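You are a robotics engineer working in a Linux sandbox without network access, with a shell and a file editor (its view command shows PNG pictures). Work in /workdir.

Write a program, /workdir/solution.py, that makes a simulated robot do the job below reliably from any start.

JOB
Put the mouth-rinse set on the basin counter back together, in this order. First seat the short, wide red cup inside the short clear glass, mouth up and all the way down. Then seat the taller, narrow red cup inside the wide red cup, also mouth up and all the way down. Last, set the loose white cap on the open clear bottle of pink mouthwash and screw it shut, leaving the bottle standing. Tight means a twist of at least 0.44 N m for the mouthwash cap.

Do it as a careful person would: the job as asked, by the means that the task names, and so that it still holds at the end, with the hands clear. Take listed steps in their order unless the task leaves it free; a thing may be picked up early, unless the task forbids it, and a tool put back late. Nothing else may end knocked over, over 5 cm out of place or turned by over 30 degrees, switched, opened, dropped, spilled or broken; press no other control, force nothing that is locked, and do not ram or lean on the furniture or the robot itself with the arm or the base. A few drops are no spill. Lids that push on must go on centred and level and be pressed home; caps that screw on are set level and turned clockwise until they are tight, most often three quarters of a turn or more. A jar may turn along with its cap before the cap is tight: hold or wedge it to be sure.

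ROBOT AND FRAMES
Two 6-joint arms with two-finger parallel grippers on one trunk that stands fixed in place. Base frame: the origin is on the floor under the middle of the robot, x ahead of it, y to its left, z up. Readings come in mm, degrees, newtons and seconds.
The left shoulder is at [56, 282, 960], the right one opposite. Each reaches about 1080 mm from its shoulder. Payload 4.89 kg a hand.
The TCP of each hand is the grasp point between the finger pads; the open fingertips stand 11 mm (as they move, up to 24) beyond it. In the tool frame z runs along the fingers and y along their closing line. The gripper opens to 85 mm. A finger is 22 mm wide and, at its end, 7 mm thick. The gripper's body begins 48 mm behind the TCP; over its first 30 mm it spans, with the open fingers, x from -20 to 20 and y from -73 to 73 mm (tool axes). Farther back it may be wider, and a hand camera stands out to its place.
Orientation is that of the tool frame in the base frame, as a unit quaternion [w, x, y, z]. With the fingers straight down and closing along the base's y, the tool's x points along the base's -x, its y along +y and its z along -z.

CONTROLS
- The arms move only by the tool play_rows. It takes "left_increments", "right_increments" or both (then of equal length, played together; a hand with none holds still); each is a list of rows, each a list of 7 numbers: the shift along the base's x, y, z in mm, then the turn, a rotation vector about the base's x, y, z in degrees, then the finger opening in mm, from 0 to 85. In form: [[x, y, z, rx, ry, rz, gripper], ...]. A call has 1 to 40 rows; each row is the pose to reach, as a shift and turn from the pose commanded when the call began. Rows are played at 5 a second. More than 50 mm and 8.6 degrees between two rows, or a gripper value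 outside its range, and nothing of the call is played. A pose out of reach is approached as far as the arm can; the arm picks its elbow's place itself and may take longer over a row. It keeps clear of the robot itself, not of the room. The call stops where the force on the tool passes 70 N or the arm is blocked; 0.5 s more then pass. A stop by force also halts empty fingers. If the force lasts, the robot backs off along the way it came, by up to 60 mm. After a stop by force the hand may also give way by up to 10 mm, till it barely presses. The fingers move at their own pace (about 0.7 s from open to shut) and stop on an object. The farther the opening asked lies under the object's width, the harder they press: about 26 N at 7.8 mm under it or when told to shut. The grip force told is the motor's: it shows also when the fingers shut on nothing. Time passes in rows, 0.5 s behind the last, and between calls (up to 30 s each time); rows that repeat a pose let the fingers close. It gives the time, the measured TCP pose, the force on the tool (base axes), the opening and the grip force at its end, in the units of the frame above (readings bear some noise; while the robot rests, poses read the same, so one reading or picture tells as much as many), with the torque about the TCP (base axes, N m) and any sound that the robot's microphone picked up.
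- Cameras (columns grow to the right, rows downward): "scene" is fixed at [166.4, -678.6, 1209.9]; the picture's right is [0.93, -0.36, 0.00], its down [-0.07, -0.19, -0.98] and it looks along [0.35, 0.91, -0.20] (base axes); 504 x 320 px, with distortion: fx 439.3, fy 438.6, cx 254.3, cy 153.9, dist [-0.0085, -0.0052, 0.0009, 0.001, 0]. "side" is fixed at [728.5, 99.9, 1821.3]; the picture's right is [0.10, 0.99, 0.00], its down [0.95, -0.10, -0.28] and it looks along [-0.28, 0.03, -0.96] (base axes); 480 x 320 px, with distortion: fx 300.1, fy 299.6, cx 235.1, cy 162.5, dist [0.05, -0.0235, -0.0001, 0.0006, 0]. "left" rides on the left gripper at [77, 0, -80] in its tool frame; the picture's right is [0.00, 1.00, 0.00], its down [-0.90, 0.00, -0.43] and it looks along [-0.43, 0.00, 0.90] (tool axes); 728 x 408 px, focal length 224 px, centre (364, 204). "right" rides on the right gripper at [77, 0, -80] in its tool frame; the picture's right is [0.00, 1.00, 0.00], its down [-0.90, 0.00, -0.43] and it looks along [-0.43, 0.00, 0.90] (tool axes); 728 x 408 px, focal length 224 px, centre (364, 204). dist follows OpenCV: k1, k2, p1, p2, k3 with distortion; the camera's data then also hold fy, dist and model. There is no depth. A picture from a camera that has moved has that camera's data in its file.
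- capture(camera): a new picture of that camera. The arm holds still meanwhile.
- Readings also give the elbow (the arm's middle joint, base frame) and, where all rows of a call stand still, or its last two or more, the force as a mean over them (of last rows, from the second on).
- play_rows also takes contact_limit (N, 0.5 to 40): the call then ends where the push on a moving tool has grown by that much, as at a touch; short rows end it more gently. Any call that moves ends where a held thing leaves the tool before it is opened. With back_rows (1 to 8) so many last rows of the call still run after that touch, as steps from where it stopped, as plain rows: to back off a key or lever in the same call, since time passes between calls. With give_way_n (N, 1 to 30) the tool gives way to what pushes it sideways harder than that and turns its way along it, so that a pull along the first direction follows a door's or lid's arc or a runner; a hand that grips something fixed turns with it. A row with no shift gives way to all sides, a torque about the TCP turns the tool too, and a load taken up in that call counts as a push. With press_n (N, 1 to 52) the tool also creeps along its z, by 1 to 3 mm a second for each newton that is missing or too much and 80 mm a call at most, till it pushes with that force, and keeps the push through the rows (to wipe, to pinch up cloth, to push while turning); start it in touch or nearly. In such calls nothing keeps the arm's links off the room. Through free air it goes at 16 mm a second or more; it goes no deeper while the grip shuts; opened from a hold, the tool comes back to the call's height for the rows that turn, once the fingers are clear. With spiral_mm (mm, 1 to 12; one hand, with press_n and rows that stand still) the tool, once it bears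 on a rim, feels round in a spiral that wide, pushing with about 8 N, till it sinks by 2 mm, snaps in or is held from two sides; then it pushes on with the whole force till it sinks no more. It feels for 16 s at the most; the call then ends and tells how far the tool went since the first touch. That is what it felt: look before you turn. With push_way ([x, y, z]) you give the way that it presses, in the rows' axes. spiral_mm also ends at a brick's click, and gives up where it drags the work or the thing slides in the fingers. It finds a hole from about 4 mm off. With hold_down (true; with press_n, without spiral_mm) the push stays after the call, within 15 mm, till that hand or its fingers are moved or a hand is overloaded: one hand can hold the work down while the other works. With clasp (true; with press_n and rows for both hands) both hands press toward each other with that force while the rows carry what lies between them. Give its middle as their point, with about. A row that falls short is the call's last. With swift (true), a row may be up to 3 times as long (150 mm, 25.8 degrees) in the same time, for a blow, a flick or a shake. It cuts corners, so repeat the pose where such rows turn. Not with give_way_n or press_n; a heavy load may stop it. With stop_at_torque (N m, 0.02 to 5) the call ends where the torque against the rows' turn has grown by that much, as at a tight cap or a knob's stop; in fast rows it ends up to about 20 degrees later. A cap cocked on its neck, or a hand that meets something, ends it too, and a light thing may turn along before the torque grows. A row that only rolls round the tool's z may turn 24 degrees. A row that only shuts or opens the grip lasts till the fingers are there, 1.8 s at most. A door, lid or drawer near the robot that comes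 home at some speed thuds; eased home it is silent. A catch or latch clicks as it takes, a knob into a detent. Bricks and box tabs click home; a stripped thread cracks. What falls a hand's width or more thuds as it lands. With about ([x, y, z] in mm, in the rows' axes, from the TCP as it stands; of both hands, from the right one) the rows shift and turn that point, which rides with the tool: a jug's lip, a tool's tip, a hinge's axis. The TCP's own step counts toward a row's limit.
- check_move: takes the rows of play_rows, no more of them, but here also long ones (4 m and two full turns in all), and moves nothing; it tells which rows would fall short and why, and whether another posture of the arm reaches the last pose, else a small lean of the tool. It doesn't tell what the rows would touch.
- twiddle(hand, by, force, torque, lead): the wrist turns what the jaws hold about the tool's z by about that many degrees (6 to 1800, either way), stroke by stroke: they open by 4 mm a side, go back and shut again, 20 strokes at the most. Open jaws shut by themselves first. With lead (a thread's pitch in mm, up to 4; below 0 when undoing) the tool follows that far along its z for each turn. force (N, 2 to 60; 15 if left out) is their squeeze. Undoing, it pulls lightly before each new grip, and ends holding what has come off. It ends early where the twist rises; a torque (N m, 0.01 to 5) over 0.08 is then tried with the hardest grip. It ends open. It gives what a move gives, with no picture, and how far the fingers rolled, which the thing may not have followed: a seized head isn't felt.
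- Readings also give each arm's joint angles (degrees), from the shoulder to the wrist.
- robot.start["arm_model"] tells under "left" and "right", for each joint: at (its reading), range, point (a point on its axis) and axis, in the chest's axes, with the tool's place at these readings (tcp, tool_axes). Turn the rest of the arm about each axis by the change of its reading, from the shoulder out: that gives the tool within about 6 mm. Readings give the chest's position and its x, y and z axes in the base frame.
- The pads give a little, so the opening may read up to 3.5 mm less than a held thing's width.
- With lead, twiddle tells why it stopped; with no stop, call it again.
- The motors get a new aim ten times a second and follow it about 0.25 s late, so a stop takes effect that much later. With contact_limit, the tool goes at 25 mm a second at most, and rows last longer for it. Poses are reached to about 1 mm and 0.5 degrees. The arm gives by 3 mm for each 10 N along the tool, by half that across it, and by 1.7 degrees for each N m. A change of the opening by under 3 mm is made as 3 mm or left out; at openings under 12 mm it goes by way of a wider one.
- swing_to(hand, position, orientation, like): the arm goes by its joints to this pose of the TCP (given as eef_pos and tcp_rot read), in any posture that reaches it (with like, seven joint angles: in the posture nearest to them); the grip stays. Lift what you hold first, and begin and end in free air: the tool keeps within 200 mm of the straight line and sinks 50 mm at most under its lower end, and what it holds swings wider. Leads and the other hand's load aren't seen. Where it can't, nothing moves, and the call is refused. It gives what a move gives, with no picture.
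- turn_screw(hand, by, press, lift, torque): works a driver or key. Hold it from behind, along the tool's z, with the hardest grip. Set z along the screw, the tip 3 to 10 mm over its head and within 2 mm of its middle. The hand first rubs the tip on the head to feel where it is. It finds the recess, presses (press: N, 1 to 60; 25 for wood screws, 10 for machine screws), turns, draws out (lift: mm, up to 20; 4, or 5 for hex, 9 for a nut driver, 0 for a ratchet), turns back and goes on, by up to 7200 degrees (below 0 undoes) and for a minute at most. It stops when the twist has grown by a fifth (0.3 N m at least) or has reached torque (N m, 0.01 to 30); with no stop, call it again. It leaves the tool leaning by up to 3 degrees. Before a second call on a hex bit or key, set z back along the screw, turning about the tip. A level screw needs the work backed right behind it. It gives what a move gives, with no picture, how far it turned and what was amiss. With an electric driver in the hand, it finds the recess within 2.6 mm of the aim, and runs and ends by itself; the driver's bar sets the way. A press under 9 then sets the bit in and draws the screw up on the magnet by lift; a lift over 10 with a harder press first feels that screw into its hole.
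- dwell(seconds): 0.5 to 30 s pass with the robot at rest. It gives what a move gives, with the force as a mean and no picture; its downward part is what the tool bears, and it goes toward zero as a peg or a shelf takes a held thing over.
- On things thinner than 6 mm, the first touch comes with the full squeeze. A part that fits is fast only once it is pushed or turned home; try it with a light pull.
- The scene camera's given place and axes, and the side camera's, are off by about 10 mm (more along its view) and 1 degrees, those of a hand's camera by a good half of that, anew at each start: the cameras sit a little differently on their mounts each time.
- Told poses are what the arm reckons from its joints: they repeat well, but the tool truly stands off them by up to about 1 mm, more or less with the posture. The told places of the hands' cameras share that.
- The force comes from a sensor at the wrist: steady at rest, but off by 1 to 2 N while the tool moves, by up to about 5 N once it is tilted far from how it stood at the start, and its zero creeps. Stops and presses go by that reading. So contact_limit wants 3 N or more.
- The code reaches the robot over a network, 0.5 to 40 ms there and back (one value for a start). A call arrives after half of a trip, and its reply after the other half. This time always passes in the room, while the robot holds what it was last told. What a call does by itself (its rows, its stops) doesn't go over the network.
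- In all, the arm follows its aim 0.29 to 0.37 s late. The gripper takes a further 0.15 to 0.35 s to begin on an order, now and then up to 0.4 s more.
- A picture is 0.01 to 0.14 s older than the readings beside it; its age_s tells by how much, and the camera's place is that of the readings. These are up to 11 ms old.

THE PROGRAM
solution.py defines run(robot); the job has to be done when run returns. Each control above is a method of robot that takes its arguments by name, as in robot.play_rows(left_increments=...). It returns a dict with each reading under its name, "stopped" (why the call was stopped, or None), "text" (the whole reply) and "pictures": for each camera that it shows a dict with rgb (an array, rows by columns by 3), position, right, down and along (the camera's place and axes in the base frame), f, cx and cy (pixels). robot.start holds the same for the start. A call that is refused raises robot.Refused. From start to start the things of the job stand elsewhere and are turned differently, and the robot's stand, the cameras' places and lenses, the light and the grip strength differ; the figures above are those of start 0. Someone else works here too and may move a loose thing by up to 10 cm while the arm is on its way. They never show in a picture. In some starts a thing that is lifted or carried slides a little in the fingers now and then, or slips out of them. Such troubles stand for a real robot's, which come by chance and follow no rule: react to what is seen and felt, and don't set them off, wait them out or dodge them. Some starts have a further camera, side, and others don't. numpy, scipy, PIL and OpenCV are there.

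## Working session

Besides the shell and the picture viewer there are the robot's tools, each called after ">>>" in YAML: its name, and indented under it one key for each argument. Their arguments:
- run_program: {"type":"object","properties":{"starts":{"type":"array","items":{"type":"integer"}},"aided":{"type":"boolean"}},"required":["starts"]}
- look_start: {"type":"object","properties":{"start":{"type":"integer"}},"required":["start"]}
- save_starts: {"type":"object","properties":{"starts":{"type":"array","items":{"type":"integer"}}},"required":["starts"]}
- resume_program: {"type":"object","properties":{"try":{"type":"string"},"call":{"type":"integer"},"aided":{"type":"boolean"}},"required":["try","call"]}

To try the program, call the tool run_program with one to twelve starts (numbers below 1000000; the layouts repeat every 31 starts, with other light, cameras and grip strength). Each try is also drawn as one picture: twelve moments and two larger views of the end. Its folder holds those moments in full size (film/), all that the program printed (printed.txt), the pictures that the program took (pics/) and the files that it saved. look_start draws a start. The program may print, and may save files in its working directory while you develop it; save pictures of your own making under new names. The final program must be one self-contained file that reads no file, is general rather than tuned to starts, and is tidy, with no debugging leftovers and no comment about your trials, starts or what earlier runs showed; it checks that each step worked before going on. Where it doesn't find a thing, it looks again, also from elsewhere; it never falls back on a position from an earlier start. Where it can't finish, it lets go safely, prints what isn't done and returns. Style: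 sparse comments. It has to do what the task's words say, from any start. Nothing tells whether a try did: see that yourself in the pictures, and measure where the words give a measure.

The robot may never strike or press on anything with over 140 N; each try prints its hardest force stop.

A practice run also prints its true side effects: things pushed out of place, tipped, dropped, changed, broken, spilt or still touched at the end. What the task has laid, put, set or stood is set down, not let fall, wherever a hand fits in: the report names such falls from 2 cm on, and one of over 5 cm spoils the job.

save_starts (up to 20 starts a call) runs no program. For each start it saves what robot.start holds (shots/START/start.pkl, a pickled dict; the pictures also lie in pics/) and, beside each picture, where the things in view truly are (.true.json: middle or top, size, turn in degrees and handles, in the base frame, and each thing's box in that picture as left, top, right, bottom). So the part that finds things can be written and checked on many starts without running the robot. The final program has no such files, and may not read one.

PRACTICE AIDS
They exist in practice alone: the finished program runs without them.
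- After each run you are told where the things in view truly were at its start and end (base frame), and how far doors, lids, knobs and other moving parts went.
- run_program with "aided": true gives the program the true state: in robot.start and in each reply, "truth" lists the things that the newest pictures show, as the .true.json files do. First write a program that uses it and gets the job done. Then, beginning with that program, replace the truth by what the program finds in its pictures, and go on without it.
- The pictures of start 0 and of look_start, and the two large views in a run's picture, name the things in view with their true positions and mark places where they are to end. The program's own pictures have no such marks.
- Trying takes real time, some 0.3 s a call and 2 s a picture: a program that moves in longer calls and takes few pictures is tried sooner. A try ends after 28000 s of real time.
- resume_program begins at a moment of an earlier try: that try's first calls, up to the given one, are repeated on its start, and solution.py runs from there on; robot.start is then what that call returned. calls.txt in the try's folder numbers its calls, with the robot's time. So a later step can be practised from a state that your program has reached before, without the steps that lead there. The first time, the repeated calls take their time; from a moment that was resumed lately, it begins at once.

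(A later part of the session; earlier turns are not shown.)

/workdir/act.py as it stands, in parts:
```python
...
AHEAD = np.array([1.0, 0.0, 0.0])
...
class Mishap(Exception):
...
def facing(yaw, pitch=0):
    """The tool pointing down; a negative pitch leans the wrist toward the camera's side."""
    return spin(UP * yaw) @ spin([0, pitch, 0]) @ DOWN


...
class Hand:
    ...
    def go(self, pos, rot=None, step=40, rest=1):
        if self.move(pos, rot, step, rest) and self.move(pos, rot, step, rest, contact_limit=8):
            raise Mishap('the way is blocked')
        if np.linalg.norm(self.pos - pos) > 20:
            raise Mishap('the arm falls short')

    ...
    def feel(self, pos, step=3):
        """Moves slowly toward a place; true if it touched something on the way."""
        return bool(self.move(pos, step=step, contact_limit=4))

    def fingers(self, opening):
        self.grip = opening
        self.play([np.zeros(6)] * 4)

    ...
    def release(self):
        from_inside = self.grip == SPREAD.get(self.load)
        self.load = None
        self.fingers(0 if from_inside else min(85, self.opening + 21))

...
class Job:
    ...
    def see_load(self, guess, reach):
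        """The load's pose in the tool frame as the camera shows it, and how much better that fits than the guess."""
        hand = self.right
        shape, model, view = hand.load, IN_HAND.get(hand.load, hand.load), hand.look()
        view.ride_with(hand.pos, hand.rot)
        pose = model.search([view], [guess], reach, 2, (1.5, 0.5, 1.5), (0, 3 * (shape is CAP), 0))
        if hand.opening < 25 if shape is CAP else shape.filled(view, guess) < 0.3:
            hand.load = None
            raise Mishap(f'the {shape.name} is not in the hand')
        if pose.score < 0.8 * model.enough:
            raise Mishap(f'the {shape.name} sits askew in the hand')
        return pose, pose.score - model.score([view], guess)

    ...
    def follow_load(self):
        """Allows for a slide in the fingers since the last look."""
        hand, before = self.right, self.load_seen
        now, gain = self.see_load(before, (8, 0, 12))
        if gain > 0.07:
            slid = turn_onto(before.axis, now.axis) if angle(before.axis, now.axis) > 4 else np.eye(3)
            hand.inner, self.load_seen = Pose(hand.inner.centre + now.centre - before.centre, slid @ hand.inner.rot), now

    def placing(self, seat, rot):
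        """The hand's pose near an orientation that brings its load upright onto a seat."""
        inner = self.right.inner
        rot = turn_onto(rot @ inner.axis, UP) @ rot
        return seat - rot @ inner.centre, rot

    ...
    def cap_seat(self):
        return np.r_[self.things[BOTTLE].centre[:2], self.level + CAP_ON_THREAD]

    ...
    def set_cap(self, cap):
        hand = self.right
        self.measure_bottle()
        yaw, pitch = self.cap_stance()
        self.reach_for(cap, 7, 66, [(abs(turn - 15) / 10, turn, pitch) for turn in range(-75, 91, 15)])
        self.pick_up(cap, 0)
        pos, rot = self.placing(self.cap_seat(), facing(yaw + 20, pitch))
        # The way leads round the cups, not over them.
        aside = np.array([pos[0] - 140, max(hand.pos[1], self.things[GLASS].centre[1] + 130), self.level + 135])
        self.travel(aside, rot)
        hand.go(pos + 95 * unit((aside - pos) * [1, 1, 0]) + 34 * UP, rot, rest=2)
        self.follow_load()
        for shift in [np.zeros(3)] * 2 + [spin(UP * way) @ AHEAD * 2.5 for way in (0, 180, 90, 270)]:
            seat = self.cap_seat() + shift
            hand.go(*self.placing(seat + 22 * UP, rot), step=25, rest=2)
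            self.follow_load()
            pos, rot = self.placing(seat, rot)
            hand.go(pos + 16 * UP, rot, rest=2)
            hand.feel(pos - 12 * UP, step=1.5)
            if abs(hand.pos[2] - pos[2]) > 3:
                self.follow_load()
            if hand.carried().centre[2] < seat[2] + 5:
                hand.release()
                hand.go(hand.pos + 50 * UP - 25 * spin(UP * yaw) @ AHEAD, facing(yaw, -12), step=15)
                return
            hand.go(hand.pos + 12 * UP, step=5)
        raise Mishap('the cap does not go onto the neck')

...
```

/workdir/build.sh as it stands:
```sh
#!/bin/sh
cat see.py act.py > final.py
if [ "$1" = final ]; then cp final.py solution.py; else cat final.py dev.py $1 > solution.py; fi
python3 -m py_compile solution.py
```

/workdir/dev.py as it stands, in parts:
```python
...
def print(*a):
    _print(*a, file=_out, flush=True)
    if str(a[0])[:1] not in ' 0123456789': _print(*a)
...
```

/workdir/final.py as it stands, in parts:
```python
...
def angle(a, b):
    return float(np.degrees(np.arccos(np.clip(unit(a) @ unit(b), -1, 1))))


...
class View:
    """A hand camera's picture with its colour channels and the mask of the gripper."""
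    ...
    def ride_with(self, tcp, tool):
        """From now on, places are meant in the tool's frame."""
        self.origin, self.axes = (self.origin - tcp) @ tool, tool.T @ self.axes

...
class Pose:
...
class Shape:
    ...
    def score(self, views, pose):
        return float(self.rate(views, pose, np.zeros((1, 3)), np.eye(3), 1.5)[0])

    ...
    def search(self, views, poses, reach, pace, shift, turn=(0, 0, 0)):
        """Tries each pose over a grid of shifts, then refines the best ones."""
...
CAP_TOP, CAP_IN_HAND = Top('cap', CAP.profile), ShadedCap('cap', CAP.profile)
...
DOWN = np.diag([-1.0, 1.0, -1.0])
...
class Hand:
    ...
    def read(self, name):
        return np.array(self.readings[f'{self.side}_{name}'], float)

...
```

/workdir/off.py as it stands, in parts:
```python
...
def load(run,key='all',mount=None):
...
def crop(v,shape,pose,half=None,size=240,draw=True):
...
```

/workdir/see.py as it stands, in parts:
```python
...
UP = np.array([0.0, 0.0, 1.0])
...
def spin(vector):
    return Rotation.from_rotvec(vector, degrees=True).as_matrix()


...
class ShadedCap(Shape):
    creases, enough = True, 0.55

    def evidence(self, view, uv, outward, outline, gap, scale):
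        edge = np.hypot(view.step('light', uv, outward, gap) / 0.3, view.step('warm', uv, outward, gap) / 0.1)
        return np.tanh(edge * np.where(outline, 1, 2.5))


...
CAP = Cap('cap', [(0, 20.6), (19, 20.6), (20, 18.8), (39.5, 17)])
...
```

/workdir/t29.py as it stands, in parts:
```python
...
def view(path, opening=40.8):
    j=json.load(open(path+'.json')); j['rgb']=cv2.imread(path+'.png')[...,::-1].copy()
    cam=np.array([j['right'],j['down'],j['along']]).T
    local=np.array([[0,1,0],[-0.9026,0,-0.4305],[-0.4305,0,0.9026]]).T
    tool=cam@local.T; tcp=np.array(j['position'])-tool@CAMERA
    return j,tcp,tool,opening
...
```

View /workdir/v/s28c.png

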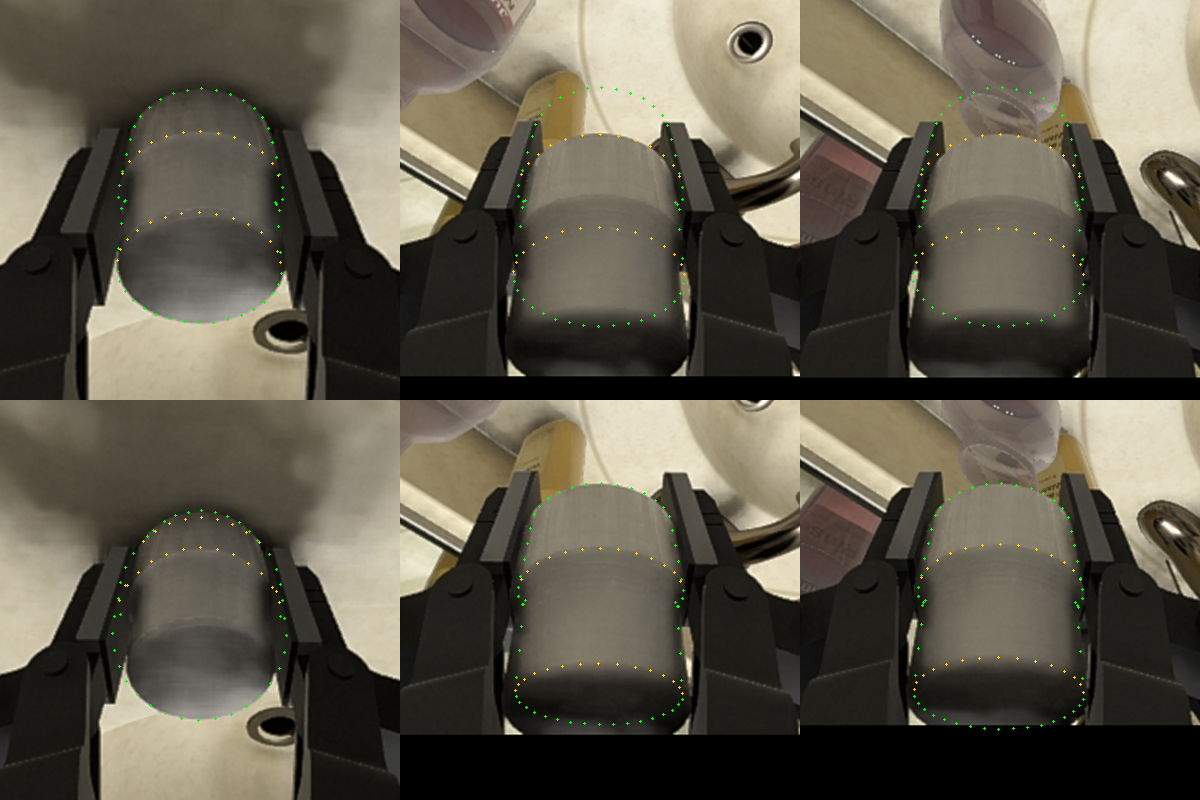

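```bash
cd /workdir && cat > t30.py <<'E'
from t29 import *
d='runs/033_start28/pics/'
mount=np.array([0.5,-3.5,9.1,0,-0.3,-0.6])
out=[]
for n in ('115','118'):
    a=view(d+n+'_right'); v=View(*a,mount); v.ride_with(a[1],a[2])
    for x in (-6,-4,-2,0,2,4):
        print(n,x,' '.join(f'{CAP_IN_HAND.score([v],Pose([x,-0.3,z],DOWN)):.2f}' for z in range(-28,12,2)))
    p=CAP_IN_HAND.search([v],[Pose([-1,-.3,-12.],DOWN)],(2,0,24),2,(1,.5,1.5),(0,0,0))
    print(p.centre,p.score); out.append(crop(v,CAP_IN_HAND,p,half=50,size=500))
cv2.imwrite('v/s28c.png',np.hstack(out))
E
python3 t30.py; cat stats.py | head -40
```

```text
115 -6 0.06 0.07 0.14 0.36 0.29 0.22 0.34 0.46 0.38 0.46 0.41 0.35 0.31 0.33 0.34 0.33 0.31 0.25 0.34 0.38
115 -4 0.05 0.06 0.21 0.33 0.17 0.28 0.41 0.46 0.45 0.38 0.36 0.33 0.30 0.32 0.33 0.32 0.30 0.37 0.37 0.31
115 -2 0.03 0.03 0.21 0.18 0.18 0.39 0.47 0.34 0.38 0.39 0.33 0.32 0.31 0.33 0.30 0.34 0.36 0.34 0.32 0.23
115 0 0.04 0.12 0.20 0.15 0.34 0.51 0.23 0.21 0.30 0.40 0.32 0.30 0.32 0.31 0.38 0.34 0.29 0.33 0.23 0.17
115 2 0.05 0.15 0.16 0.29 0.48 0.23 0.22 0.26 0.35 0.34 0.33 0.32 0.36 0.39 0.30 0.29 0.34 0.23 0.19 0.21
115 4 0.05 0.16 0.31 0.38 0.23 0.15 0.25 0.34 0.36 0.28 0.33 0.39 0.43 0.28 0.26 0.34 0.22 0.21 0.22 0.22
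[ -3.2  -0.6 -14.1] 0.4907521254984317
118 -6 0.06 0.06 0.13 0.33 0.24 0.20 0.30 0.42 0.33 0.43 0.35 0.36 0.36 0.36 0.37 0.38 0.32 0.26 0.34 0.39
118 -4 0.04 0.06 0.19 0.31 0.15 0.25 0.37 0.41 0.43 0.37 0.34 0.34 0.34 0.34 0.38 0.31 0.29 0.37 0.36 0.36
118 -2 0.03 0.03 0.22 0.15 0.17 0.36 0.43 0.33 0.38 0.34 0.32 0.34 0.32 0.33 0.29 0.33 0.35 0.35 0.37 0.26
118 0 0.04 0.11 0.19 0.12 0.29 0.48 0.18 0.25 0.33 0.35 0.30 0.32 0.30 0.29 0.37 0.35 0.33 0.36 0.23 0.22
118 2 0.04 0.14 0.13 0.27 0.43 0.22 0.23 0.25 0.33 0.32 0.32 0.28 0.32 0.37 0.29 0.34 0.34 0.26 0.20 0.20
118 4 0.05 0.16 0.27 0.37 0.25 0.15 0.23 0.35 0.32 0.25 0.28 0.32 0.41 0.29 0.30 0.35 0.25 0.22 0.22 0.18
[ -2.7  -0.6 -14.6] 0.4053726598708163
import sys,glob,re,numpy as np
from collections import defaultdict
D=defaultdict(list)
for pat in sys.argv[1:]:
  for f in sorted(glob.glob(f'runs/{pat}*/dev.txt')):
    for l in open(f):
        m=re.match(r'\d+s \[\d+\] #\d+ +(\w+) (\S*) (.*)',l)
        if not m: 
            if 'SLID' in l or 'heard' in l: print(f[5:-8],re.sub(' +',' ',l)[:150].rstrip())
            continue
        for part in m[3].split(' | '):
            k=re.match(r' *([a-z ]+) \[.*?\] t(\d+) s([\d.]+) err \[(.*?)\]',part)
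            if k and m[1] in('survey','in_place','seated','capped','measure_bottle','inspect') and m[2] not in('False','!'):
                e=np.array(k[4].split(),float); D[m[1],k[1]].append((float(k[3]),np.linalg.norm(e[:2]),e[2],int(k[2])))
            k=re.match(r' *\[(.*?)\] t(\d+) err \[(.*?)\] t(\d+)',part)
            if k: 
                e=np.array(k[3].split(),float); z=float(k[1].split()[2]); D['follow','cap' if z<15 else 'cup'].append((0,np.linalg.norm(e[:2]),e[2],int(k[4])))
for k,v in D.items():
    v=np.array(v); print(k,len(v),'score min %.2f med %.2f'%(v[:,0].min(),np.median(v[:,0])),'xy med %.1f max %.1f'%(np.median(v[:,1]),v[:,1].max()),'z %.1f..%.1f'%(v[:,2].min(),v[:,2].max()),'tilt max',v[:,3].max())
```

View /workdir/v/s28c.png

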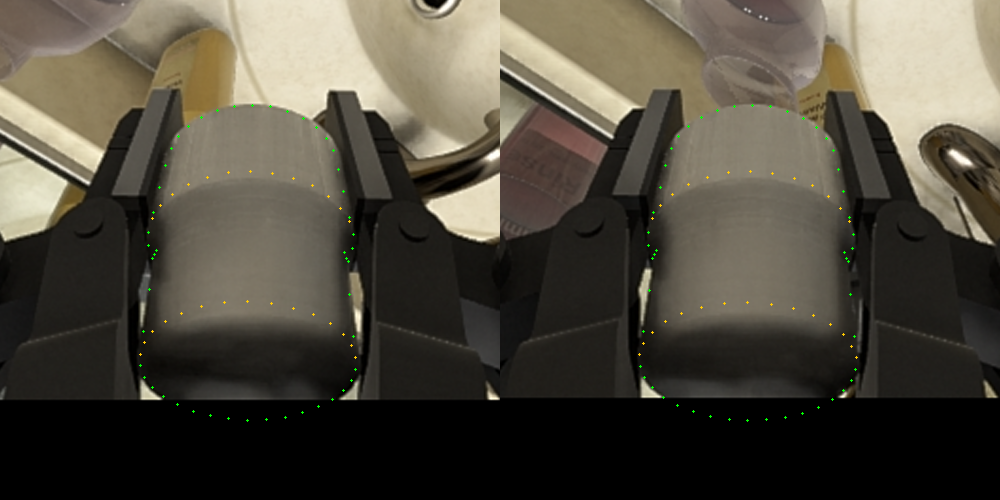

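```bash
cd /workdir && cat > mk_inhand.py <<'E'
import glob,pickle,numpy as np,re,os,sys
import final as F
from final import *
out=[]
for d in sorted(glob.glob('runs/02[1-9]*')+glob.glob('runs/03*')):
    if not os.path.exists(d+'/log.pkl'): continue
    m=re.search(r'mount \[(.*?)\]',open(d+'/dev.txt').read())
    if not m: continue
    mount=np.array(m[1].split(),float)
    L=pickle.load(open(d+'/log.pkl','rb'))
    seq=[]
    for e in L:
        r=e[3]
        if e[1]!='right' or not 36<r['right_opening']<44: continue
        if not (e[0].endswith('set_cap') or e[0].endswith('set_cap/follow_load')): continue
        t=[t for t in e[4] or [] if t['name']=='mouthwash cap']
        if not t: continue
        w,x,y,z=r['right_tcp_rot']; R=Rotation.from_quat([x,y,z,w]).as_matrix(); p=np.array(r['right_eef_pos'])
        out.append(dict(run=d[5:],first=e[0].endswith('set_cap'),pic=e[2],tcp=p,tool=R,opening=r['right_opening'],mount=mount,true=(np.array(t[0]['centre'])-p)@R,tilt=t[0]['tilt']))
print(len(out),sum(o['first'] for o in out))
pickle.dump(out,open('inhand2.pkl','wb'))
E
python3 mk_inhand.py
cat > t31.py <<'E'
import pickle,numpy as np
from final import *
np.set_printoptions(precision=1,suppress=True,linewidth=170)
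D=pickle.load(open('inhand2.pkl','rb'))
rows=[]
for o in D:
    v=View(o['pic'],o['tcp'],o['tool'],o['opening'],o['mount']); v.ride_with(o['tcp'],o['tool'])
    if o['first']:
        base=CAP_IN_HAND.search([v],[Pose([0,0,5.],o['tool'].T)],(4,0,4),2,(1.5,.5,1.5),(0,3,0)); t0=o['true']
        rows.append((1,base.score,0,0,0)); continue
    p=CAP_IN_HAND.search([v],[base],(8,0,12),2,(1.5,.5,1.5),(0,3,0))
    err=(p.centre-base.centre)-(o['true']-t0)
    rows.append((0,p.score,err[0],err[2],p.score-base.score))
    if p.score<0.68 or abs(err[0])>2.5 or np.linalg.norm(o['true']-t0)>2.2: print(o['run'],'base %.2f now %.2f stay %.2f'%(base.score,p.score,CAP_IN_HAND.score([v],base)),'true slide',o['true']-t0,'seen',p.centre-base.centre,'turn %.0f'%angle(p.axis,base.axis))
rows=np.array(rows)
for k in (1,0): print(k,np.percentile(rows[rows[:,0]==k,1],[0,2,5,25,50,100]).round(2).tolist())
print(np.percentile(rows[rows[:,0]==0,4],[0,2,5,25,50,100]).round(2).tolist())
E
python3 t31.py
```

```text
160 67
021_start0 base 0.79 now 0.86 stay 0.30 true slide [-1.3  0.6 -3.4] seen [-0.1 -0.1 -4.3] turn 0
021_start0 base 0.79 now 0.77 stay 0.34 true slide [-1.4  0.5 -3.1] seen [ 0.2  0.2 -4.5] turn 0
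021_start4 base 0.79 now 0.87 stay 0.28 true slide [-1.5  1.  -5.4] seen [-0.6 -0.3 -4.9] turn 0
021_start4 base 0.79 now 0.78 stay 0.33 true slide [-1.2  1.  -5.1] seen [ 0.   0.4 -5.5] turn 2
022_start11 base 0.78 now 0.82 stay 0.33 true slide [ 0.8 -0.3 -2.5] seen [-0.3 -0.3 -3.2] turn 2
022_start11 base 0.78 now 0.73 stay 0.34 true slide [ 0.7 -0.1 -3.6] seen [ 0.4 -0.  -4.1] turn 3
022_start13 base 0.82 now 0.82 stay 0.22 true slide [-0.4 -0.6 -7.7] seen [-0.2 -0.3 -8.8] turn 1
022_start13 base 0.82 now 0.81 stay 0.32 true slide [ 0.5 -0.8 -7.3] seen [ 0.4  0.1 -9.1] turn 2
022_start16 base 0.78 now 0.71 stay 0.38 true slide [-0.2 -0.1 -2.5] seen [ 0.3  0.3 -3.3] turn 1
022_start5 base 0.80 now 0.84 stay 0.34 true slide [-1.1  1.5 -2.5] seen [-0.   0.2 -3.1] turn 1
022_start5 base 0.80 now 0.72 stay 0.27 true slide [-0.6  1.3 -2.7] seen [-0.2  0.3 -3.7] turn 1
022_start5 base 0.80 now 0.73 stay 0.31 true slide [-1.2  1.3 -7.2] seen [ 0.5  0.5 -8.4] turn 1
023_start50 base 0.79 now 0.85 stay 0.28 true slide [ 0.5  0.3 -4.8] seen [-0.   0.1 -5. ] turn 2
023_start50 base 0.79 now 0.73 stay 0.30 true slide [ 0.4  0.6 -5.1] seen [ 0.7  0.4 -5.5] turn 2
030_start101 base 0.85 now 0.81 stay 0.37 true slide [-0.2  0.6 -4.3] seen [ 0.6  0.2 -4.7] turn 2
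030_start101 base 0.85 now 0.76 stay 0.35 true slide [-0.6  0.4 -4.7] seen [ 0.4  0.1 -5. ] turn 1
030_start109 base 0.77 now 0.74 stay 0.32 true slide [ 0.4 -0.6 -4.9] seen [-0.2 -0.5 -4.7] turn 2
030_start112 base 0.84 now 0.73 stay 0.33 true slide [ 0.   0.5 -2.4] seen [-0.3 -0.2 -2.6] turn 2
031_start97 base 0.82 now 0.84 stay 0.49 true slide [ 0.1 -0.2 -2.2] seen [ 0.   0.2 -2.8] turn 1
031_start97 base 0.82 now 0.74 stay 0.44 true slide [ 0.  -1.1 -2.2] seen [ 0.3  0.3 -2.6] turn 0
031_start99 base 0.80 now 0.84 stay 0.31 true slide [-0.9 -0.3 -6.7] seen [-0.7 -0.  -7.9] turn 3
031_start99 base 0.80 now 0.75 stay 0.33 true slide [-0.7  0.6 -7.9] seen [-0.8  0.5 -8.6] turn 3
034_start28 base 0.82 now 0.84 stay 0.28 true slide [-0.7  0.4 -3.8] seen [-0.   0.  -4.3] turn 1
034_start28 base 0.82 now 0.76 stay 0.28 true slide [-0.9  0.4 -3.9] seen [ 0.3  0.3 -4.6] turn 1
1 [0.76, 0.76, 0.77, 0.79, 0.81, 0.9]
0 [0.69, 0.7, 0.72, 0.74, 0.79, 0.9]
[-0.14, -0.11, -0.1, -0.06, -0.01, 0.08]
```

```bash
cd /workdir && cp act.py act_v5.py && cp see.py see_v5.py && python3 - <<'E'
import re,glob,numpy as np
# touch height of the cap against the expected seat
v=[]
for f in sorted(glob.glob('runs/02[2-9]*/dev.txt')+glob.glob('runs/03*/dev.txt')):
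    T=open(f).read(); m=re.search(r'level ([\d.]+)',T)
    if not m: continue
    level=float(m[1]); L=T.split('\n')
    for i,l in enumerate(L):
        if 'follow_load' in l and i+1<len(L) and re.search(r'op 4[01]\.\d 85',L[i+1]) and 'force on the tool' in L[i+1]:
            k=re.search(r'follow_load +\[(.*?)\]',l)
            z=float(re.search(r' r \[.*?, .*?, (.*?)\]',L[i+1])[1])
            if k and z>1000: v.append(z-float(k[1].split()[2])-level-207)
print(len(v),np.sort(np.round(v,1)))
s=open('act.py').read()
old=s[s.index("            hand.go(*self.placing(seat + 22 * UP, rot)"):s.index("        raise Mishap('the cap does not go onto the neck')")]
new='''            hand.go(*self.placing(seat + 28 * UP, rot), step=25, rest=2)
            self.follow_load()
            pos, rot = self.placing(seat, rot)
            hand.go(pos + 16 * UP, rot, rest=2)
            if hand.feel(pos - 12 * UP, step=1.5) and -8 < hand.pos[2] - pos[2] < 5:
                hand.release()
                hand.go(pos + 50 * UP - 25 * spin(UP * yaw) @ AHEAD, facing(yaw, -12), step=15)
                return
            hand.go(pos + 20 * UP, step=5)
'''
print(old)
open('new_part.txt','w').write(new)
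E
```

```text
37 [-1.5 -1.5 -1.3 -1.3 -1.2 -1.2 -1.2 -1.1 -1.1 -1.1 -1.1 -1.  -1.  -1.
 -1.  -1.  -0.9 -0.9 -0.9 -0.9 -0.9 -0.8 -0.8 -0.7 -0.7 -0.7 -0.7 -0.6
 -0.6 -0.6 -0.6 -0.5 -0.3 -0.3  0.1  0.2  0.2]
            hand.go(*self.placing(seat + 22 * UP, rot), step=25, rest=2)
            self.follow_load()
            pos, rot = self.placing(seat, rot)
            hand.go(pos + 16 * UP, rot, rest=2)
            hand.feel(pos - 12 * UP, step=1.5)
            if abs(hand.pos[2] - pos[2]) > 3:
                self.follow_load()
            if hand.carried().centre[2] < seat[2] + 5:
                hand.release()
                hand.go(hand.pos + 50 * UP - 25 * spin(UP * yaw) @ AHEAD, facing(yaw, -12), step=15)
                return
            hand.go(hand.pos + 12 * UP, step=5)
```

```bash
cd /workdir && python3 - <<'E'
s=open('act.py').read()
old=s[s.index("            hand.go(*self.placing(seat + 22 * UP, rot)"):s.index("        raise Mishap('the cap does not go onto the neck')")]
new=open('new_part.txt').read().replace("hand.go(pos + 50 * UP - 25","hand.go(hand.pos + 50 * UP - 25")
s=s.replace(old,new)
s=s.replace("raise Mishap(f'the {shape.name} sits askew in the hand')","raise Mishap(f'the {shape.name} has slid too far in the fingers')")
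open('act.py','w').write(s)
s=open('see.py').read()
s=s.replace("creases, enough = True, 0.55","creases, enough = True, 0.76")
open('see.py','w').write(s)
E
cat > deep.py <<'E'


# ---- harness: makes the cap sit deeper in the fingers, behind the program's back ----
_follow = Job.follow_load
_S = {'n': 0}
_see = Job.see_load
def see_load(self, guess, reach):
    try:
        pose, gain = _see(self, guess, reach)
    except Mishap as m:
        print('  SEE fails', m); raise
    print('  SEE', pose.centre, f'{pose.score:.2f} gain {gain:.2f}')
    return pose, gain
Job.see_load = see_load
def _deepen(self, d):
    h = self.right; back = h.pos, h.rot
    pos, rot = self.placing(self.cap_seat(), h.rot)
    h.go(np.r_[h.pos[:2], pos[2] + 34]); h.go(pos + 34 * UP, rot, rest=2); h.go(pos + 16 * UP, rot, rest=2); h.feel(pos - 8 * UP, step=1.5)
    load, h.load = h.load, None
    h.fingers(54); h.feel(h.pos - d * UP, step=2); h.fingers(0); h.load = load
    h.go(h.pos + (36 + d) * UP, step=8); h.go(np.r_[back[0][:2], h.pos[2]]); h.go(*back, rest=2)
    print('  DEEPENED by', d)
def follow_load(self):
    if self.right.load is CAP:
        _S['n'] += 1
        k = int(abs(self.right.robot.start['right_eef_pos'][0]) * 10) 
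        import os, re
        start = int(re.search(r'start(\d+)', os.getcwd() + ' start%d' % k)[1])
        d, when = _PLAN.get(start, (9 + k % 15, 1 + k % 3))
        if _S['n'] == min(when, 2):
            if when == 3:
                _follow(self); _deepen(self, d); return
            _deepen(self, d)
    return _follow(self)
Job.follow_load = follow_load
_PLAN = {}
E
grep -n "start\b\|93" upset.py | head -20
```

```text
3:_MODES = {93: 'glass0', 95: 'glass1', 96: 'bottle', 97: 'cap', 99: 'wide', 102: 'tall', 104: 'wide', 107: 'tall'}
4:_KEYS = {3933: 93, 3594: 95, 3878: 96, 3839: 97, 4016: 99, 3841: 102, 3694: 104, 3783: 107}
7:    return _MODES[_KEYS[min(_KEYS, key=lambda k: abs(k - sum(robot.start['right_eef_pos']) - sum(robot.start['left_eef_pos']) - robot.start['pictures']['scene']['f']))]]
```

```bash
cd /workdir && python3 - <<'E'
import pickle
s=open('deep.py').read()
s=s.replace("""        k = int(abs(self.right.robot.start['right_eef_pos'][0]) * 10) 
        import os, re
        start = int(re.search(r'start(\\d+)', os.getcwd() + ' start%d' % k)[1])
        d, when = _PLAN.get(start, (9 + k % 15, 1 + k % 3))
""","""        r = self.right.robot.start
        k = sum(r['right_eef_pos']) + sum(r['left_eef_pos']) + r['pictures']['scene']['f']
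        d, when = _PLAN[min(_PLAN, key=lambda q: abs(q - k))]
""").replace("_PLAN = {}","_PLAN = {3933: (10, 1), 3594: (13, 2), 3878: (15, 1), 3839: (17, 1), 4016: (20, 2), 3841: (23, 1), 3694: (20, 3), 3783: (9, 3)}")
open('deep.py','w').write(s)
E
./build.sh deep.py && tail -22 solution.py
```

```text
Job.see_load = see_load
def _deepen(self, d):
    h = self.right; back = h.pos, h.rot
    pos, rot = self.placing(self.cap_seat(), h.rot)
    h.go(np.r_[h.pos[:2], pos[2] + 34]); h.go(pos + 34 * UP, rot, rest=2); h.go(pos + 16 * UP, rot, rest=2); h.feel(pos - 8 * UP, step=1.5)
    load, h.load = h.load, None
    h.fingers(54); h.feel(h.pos - d * UP, step=2); h.fingers(0); h.load = load
    h.go(h.pos + (36 + d) * UP, step=8); h.go(np.r_[back[0][:2], h.pos[2]]); h.go(*back, rest=2)
    print('  DEEPENED by', d)
def follow_load(self):
    if self.right.load is CAP:
        _S['n'] += 1
        r = self.right.robot.start
        k = sum(r['right_eef_pos']) + sum(r['left_eef_pos']) + r['pictures']['scene']['f']
        d, when = _PLAN[min(_PLAN, key=lambda q: abs(q - k))]
        if _S['n'] == min(when, 2):
            if when == 3:
                _follow(self); _deepen(self, d); return
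            _deepen(self, d)
    return _follow(self)
Job.follow_load = follow_load
_PLAN = {3933: (10, 1), 3594: (13, 2), 3878: (15, 1), 3839: (17, 1), 4016: (20, 2), 3841: (23, 1), 3694: (20, 3), 3783: (9, 3)}
```

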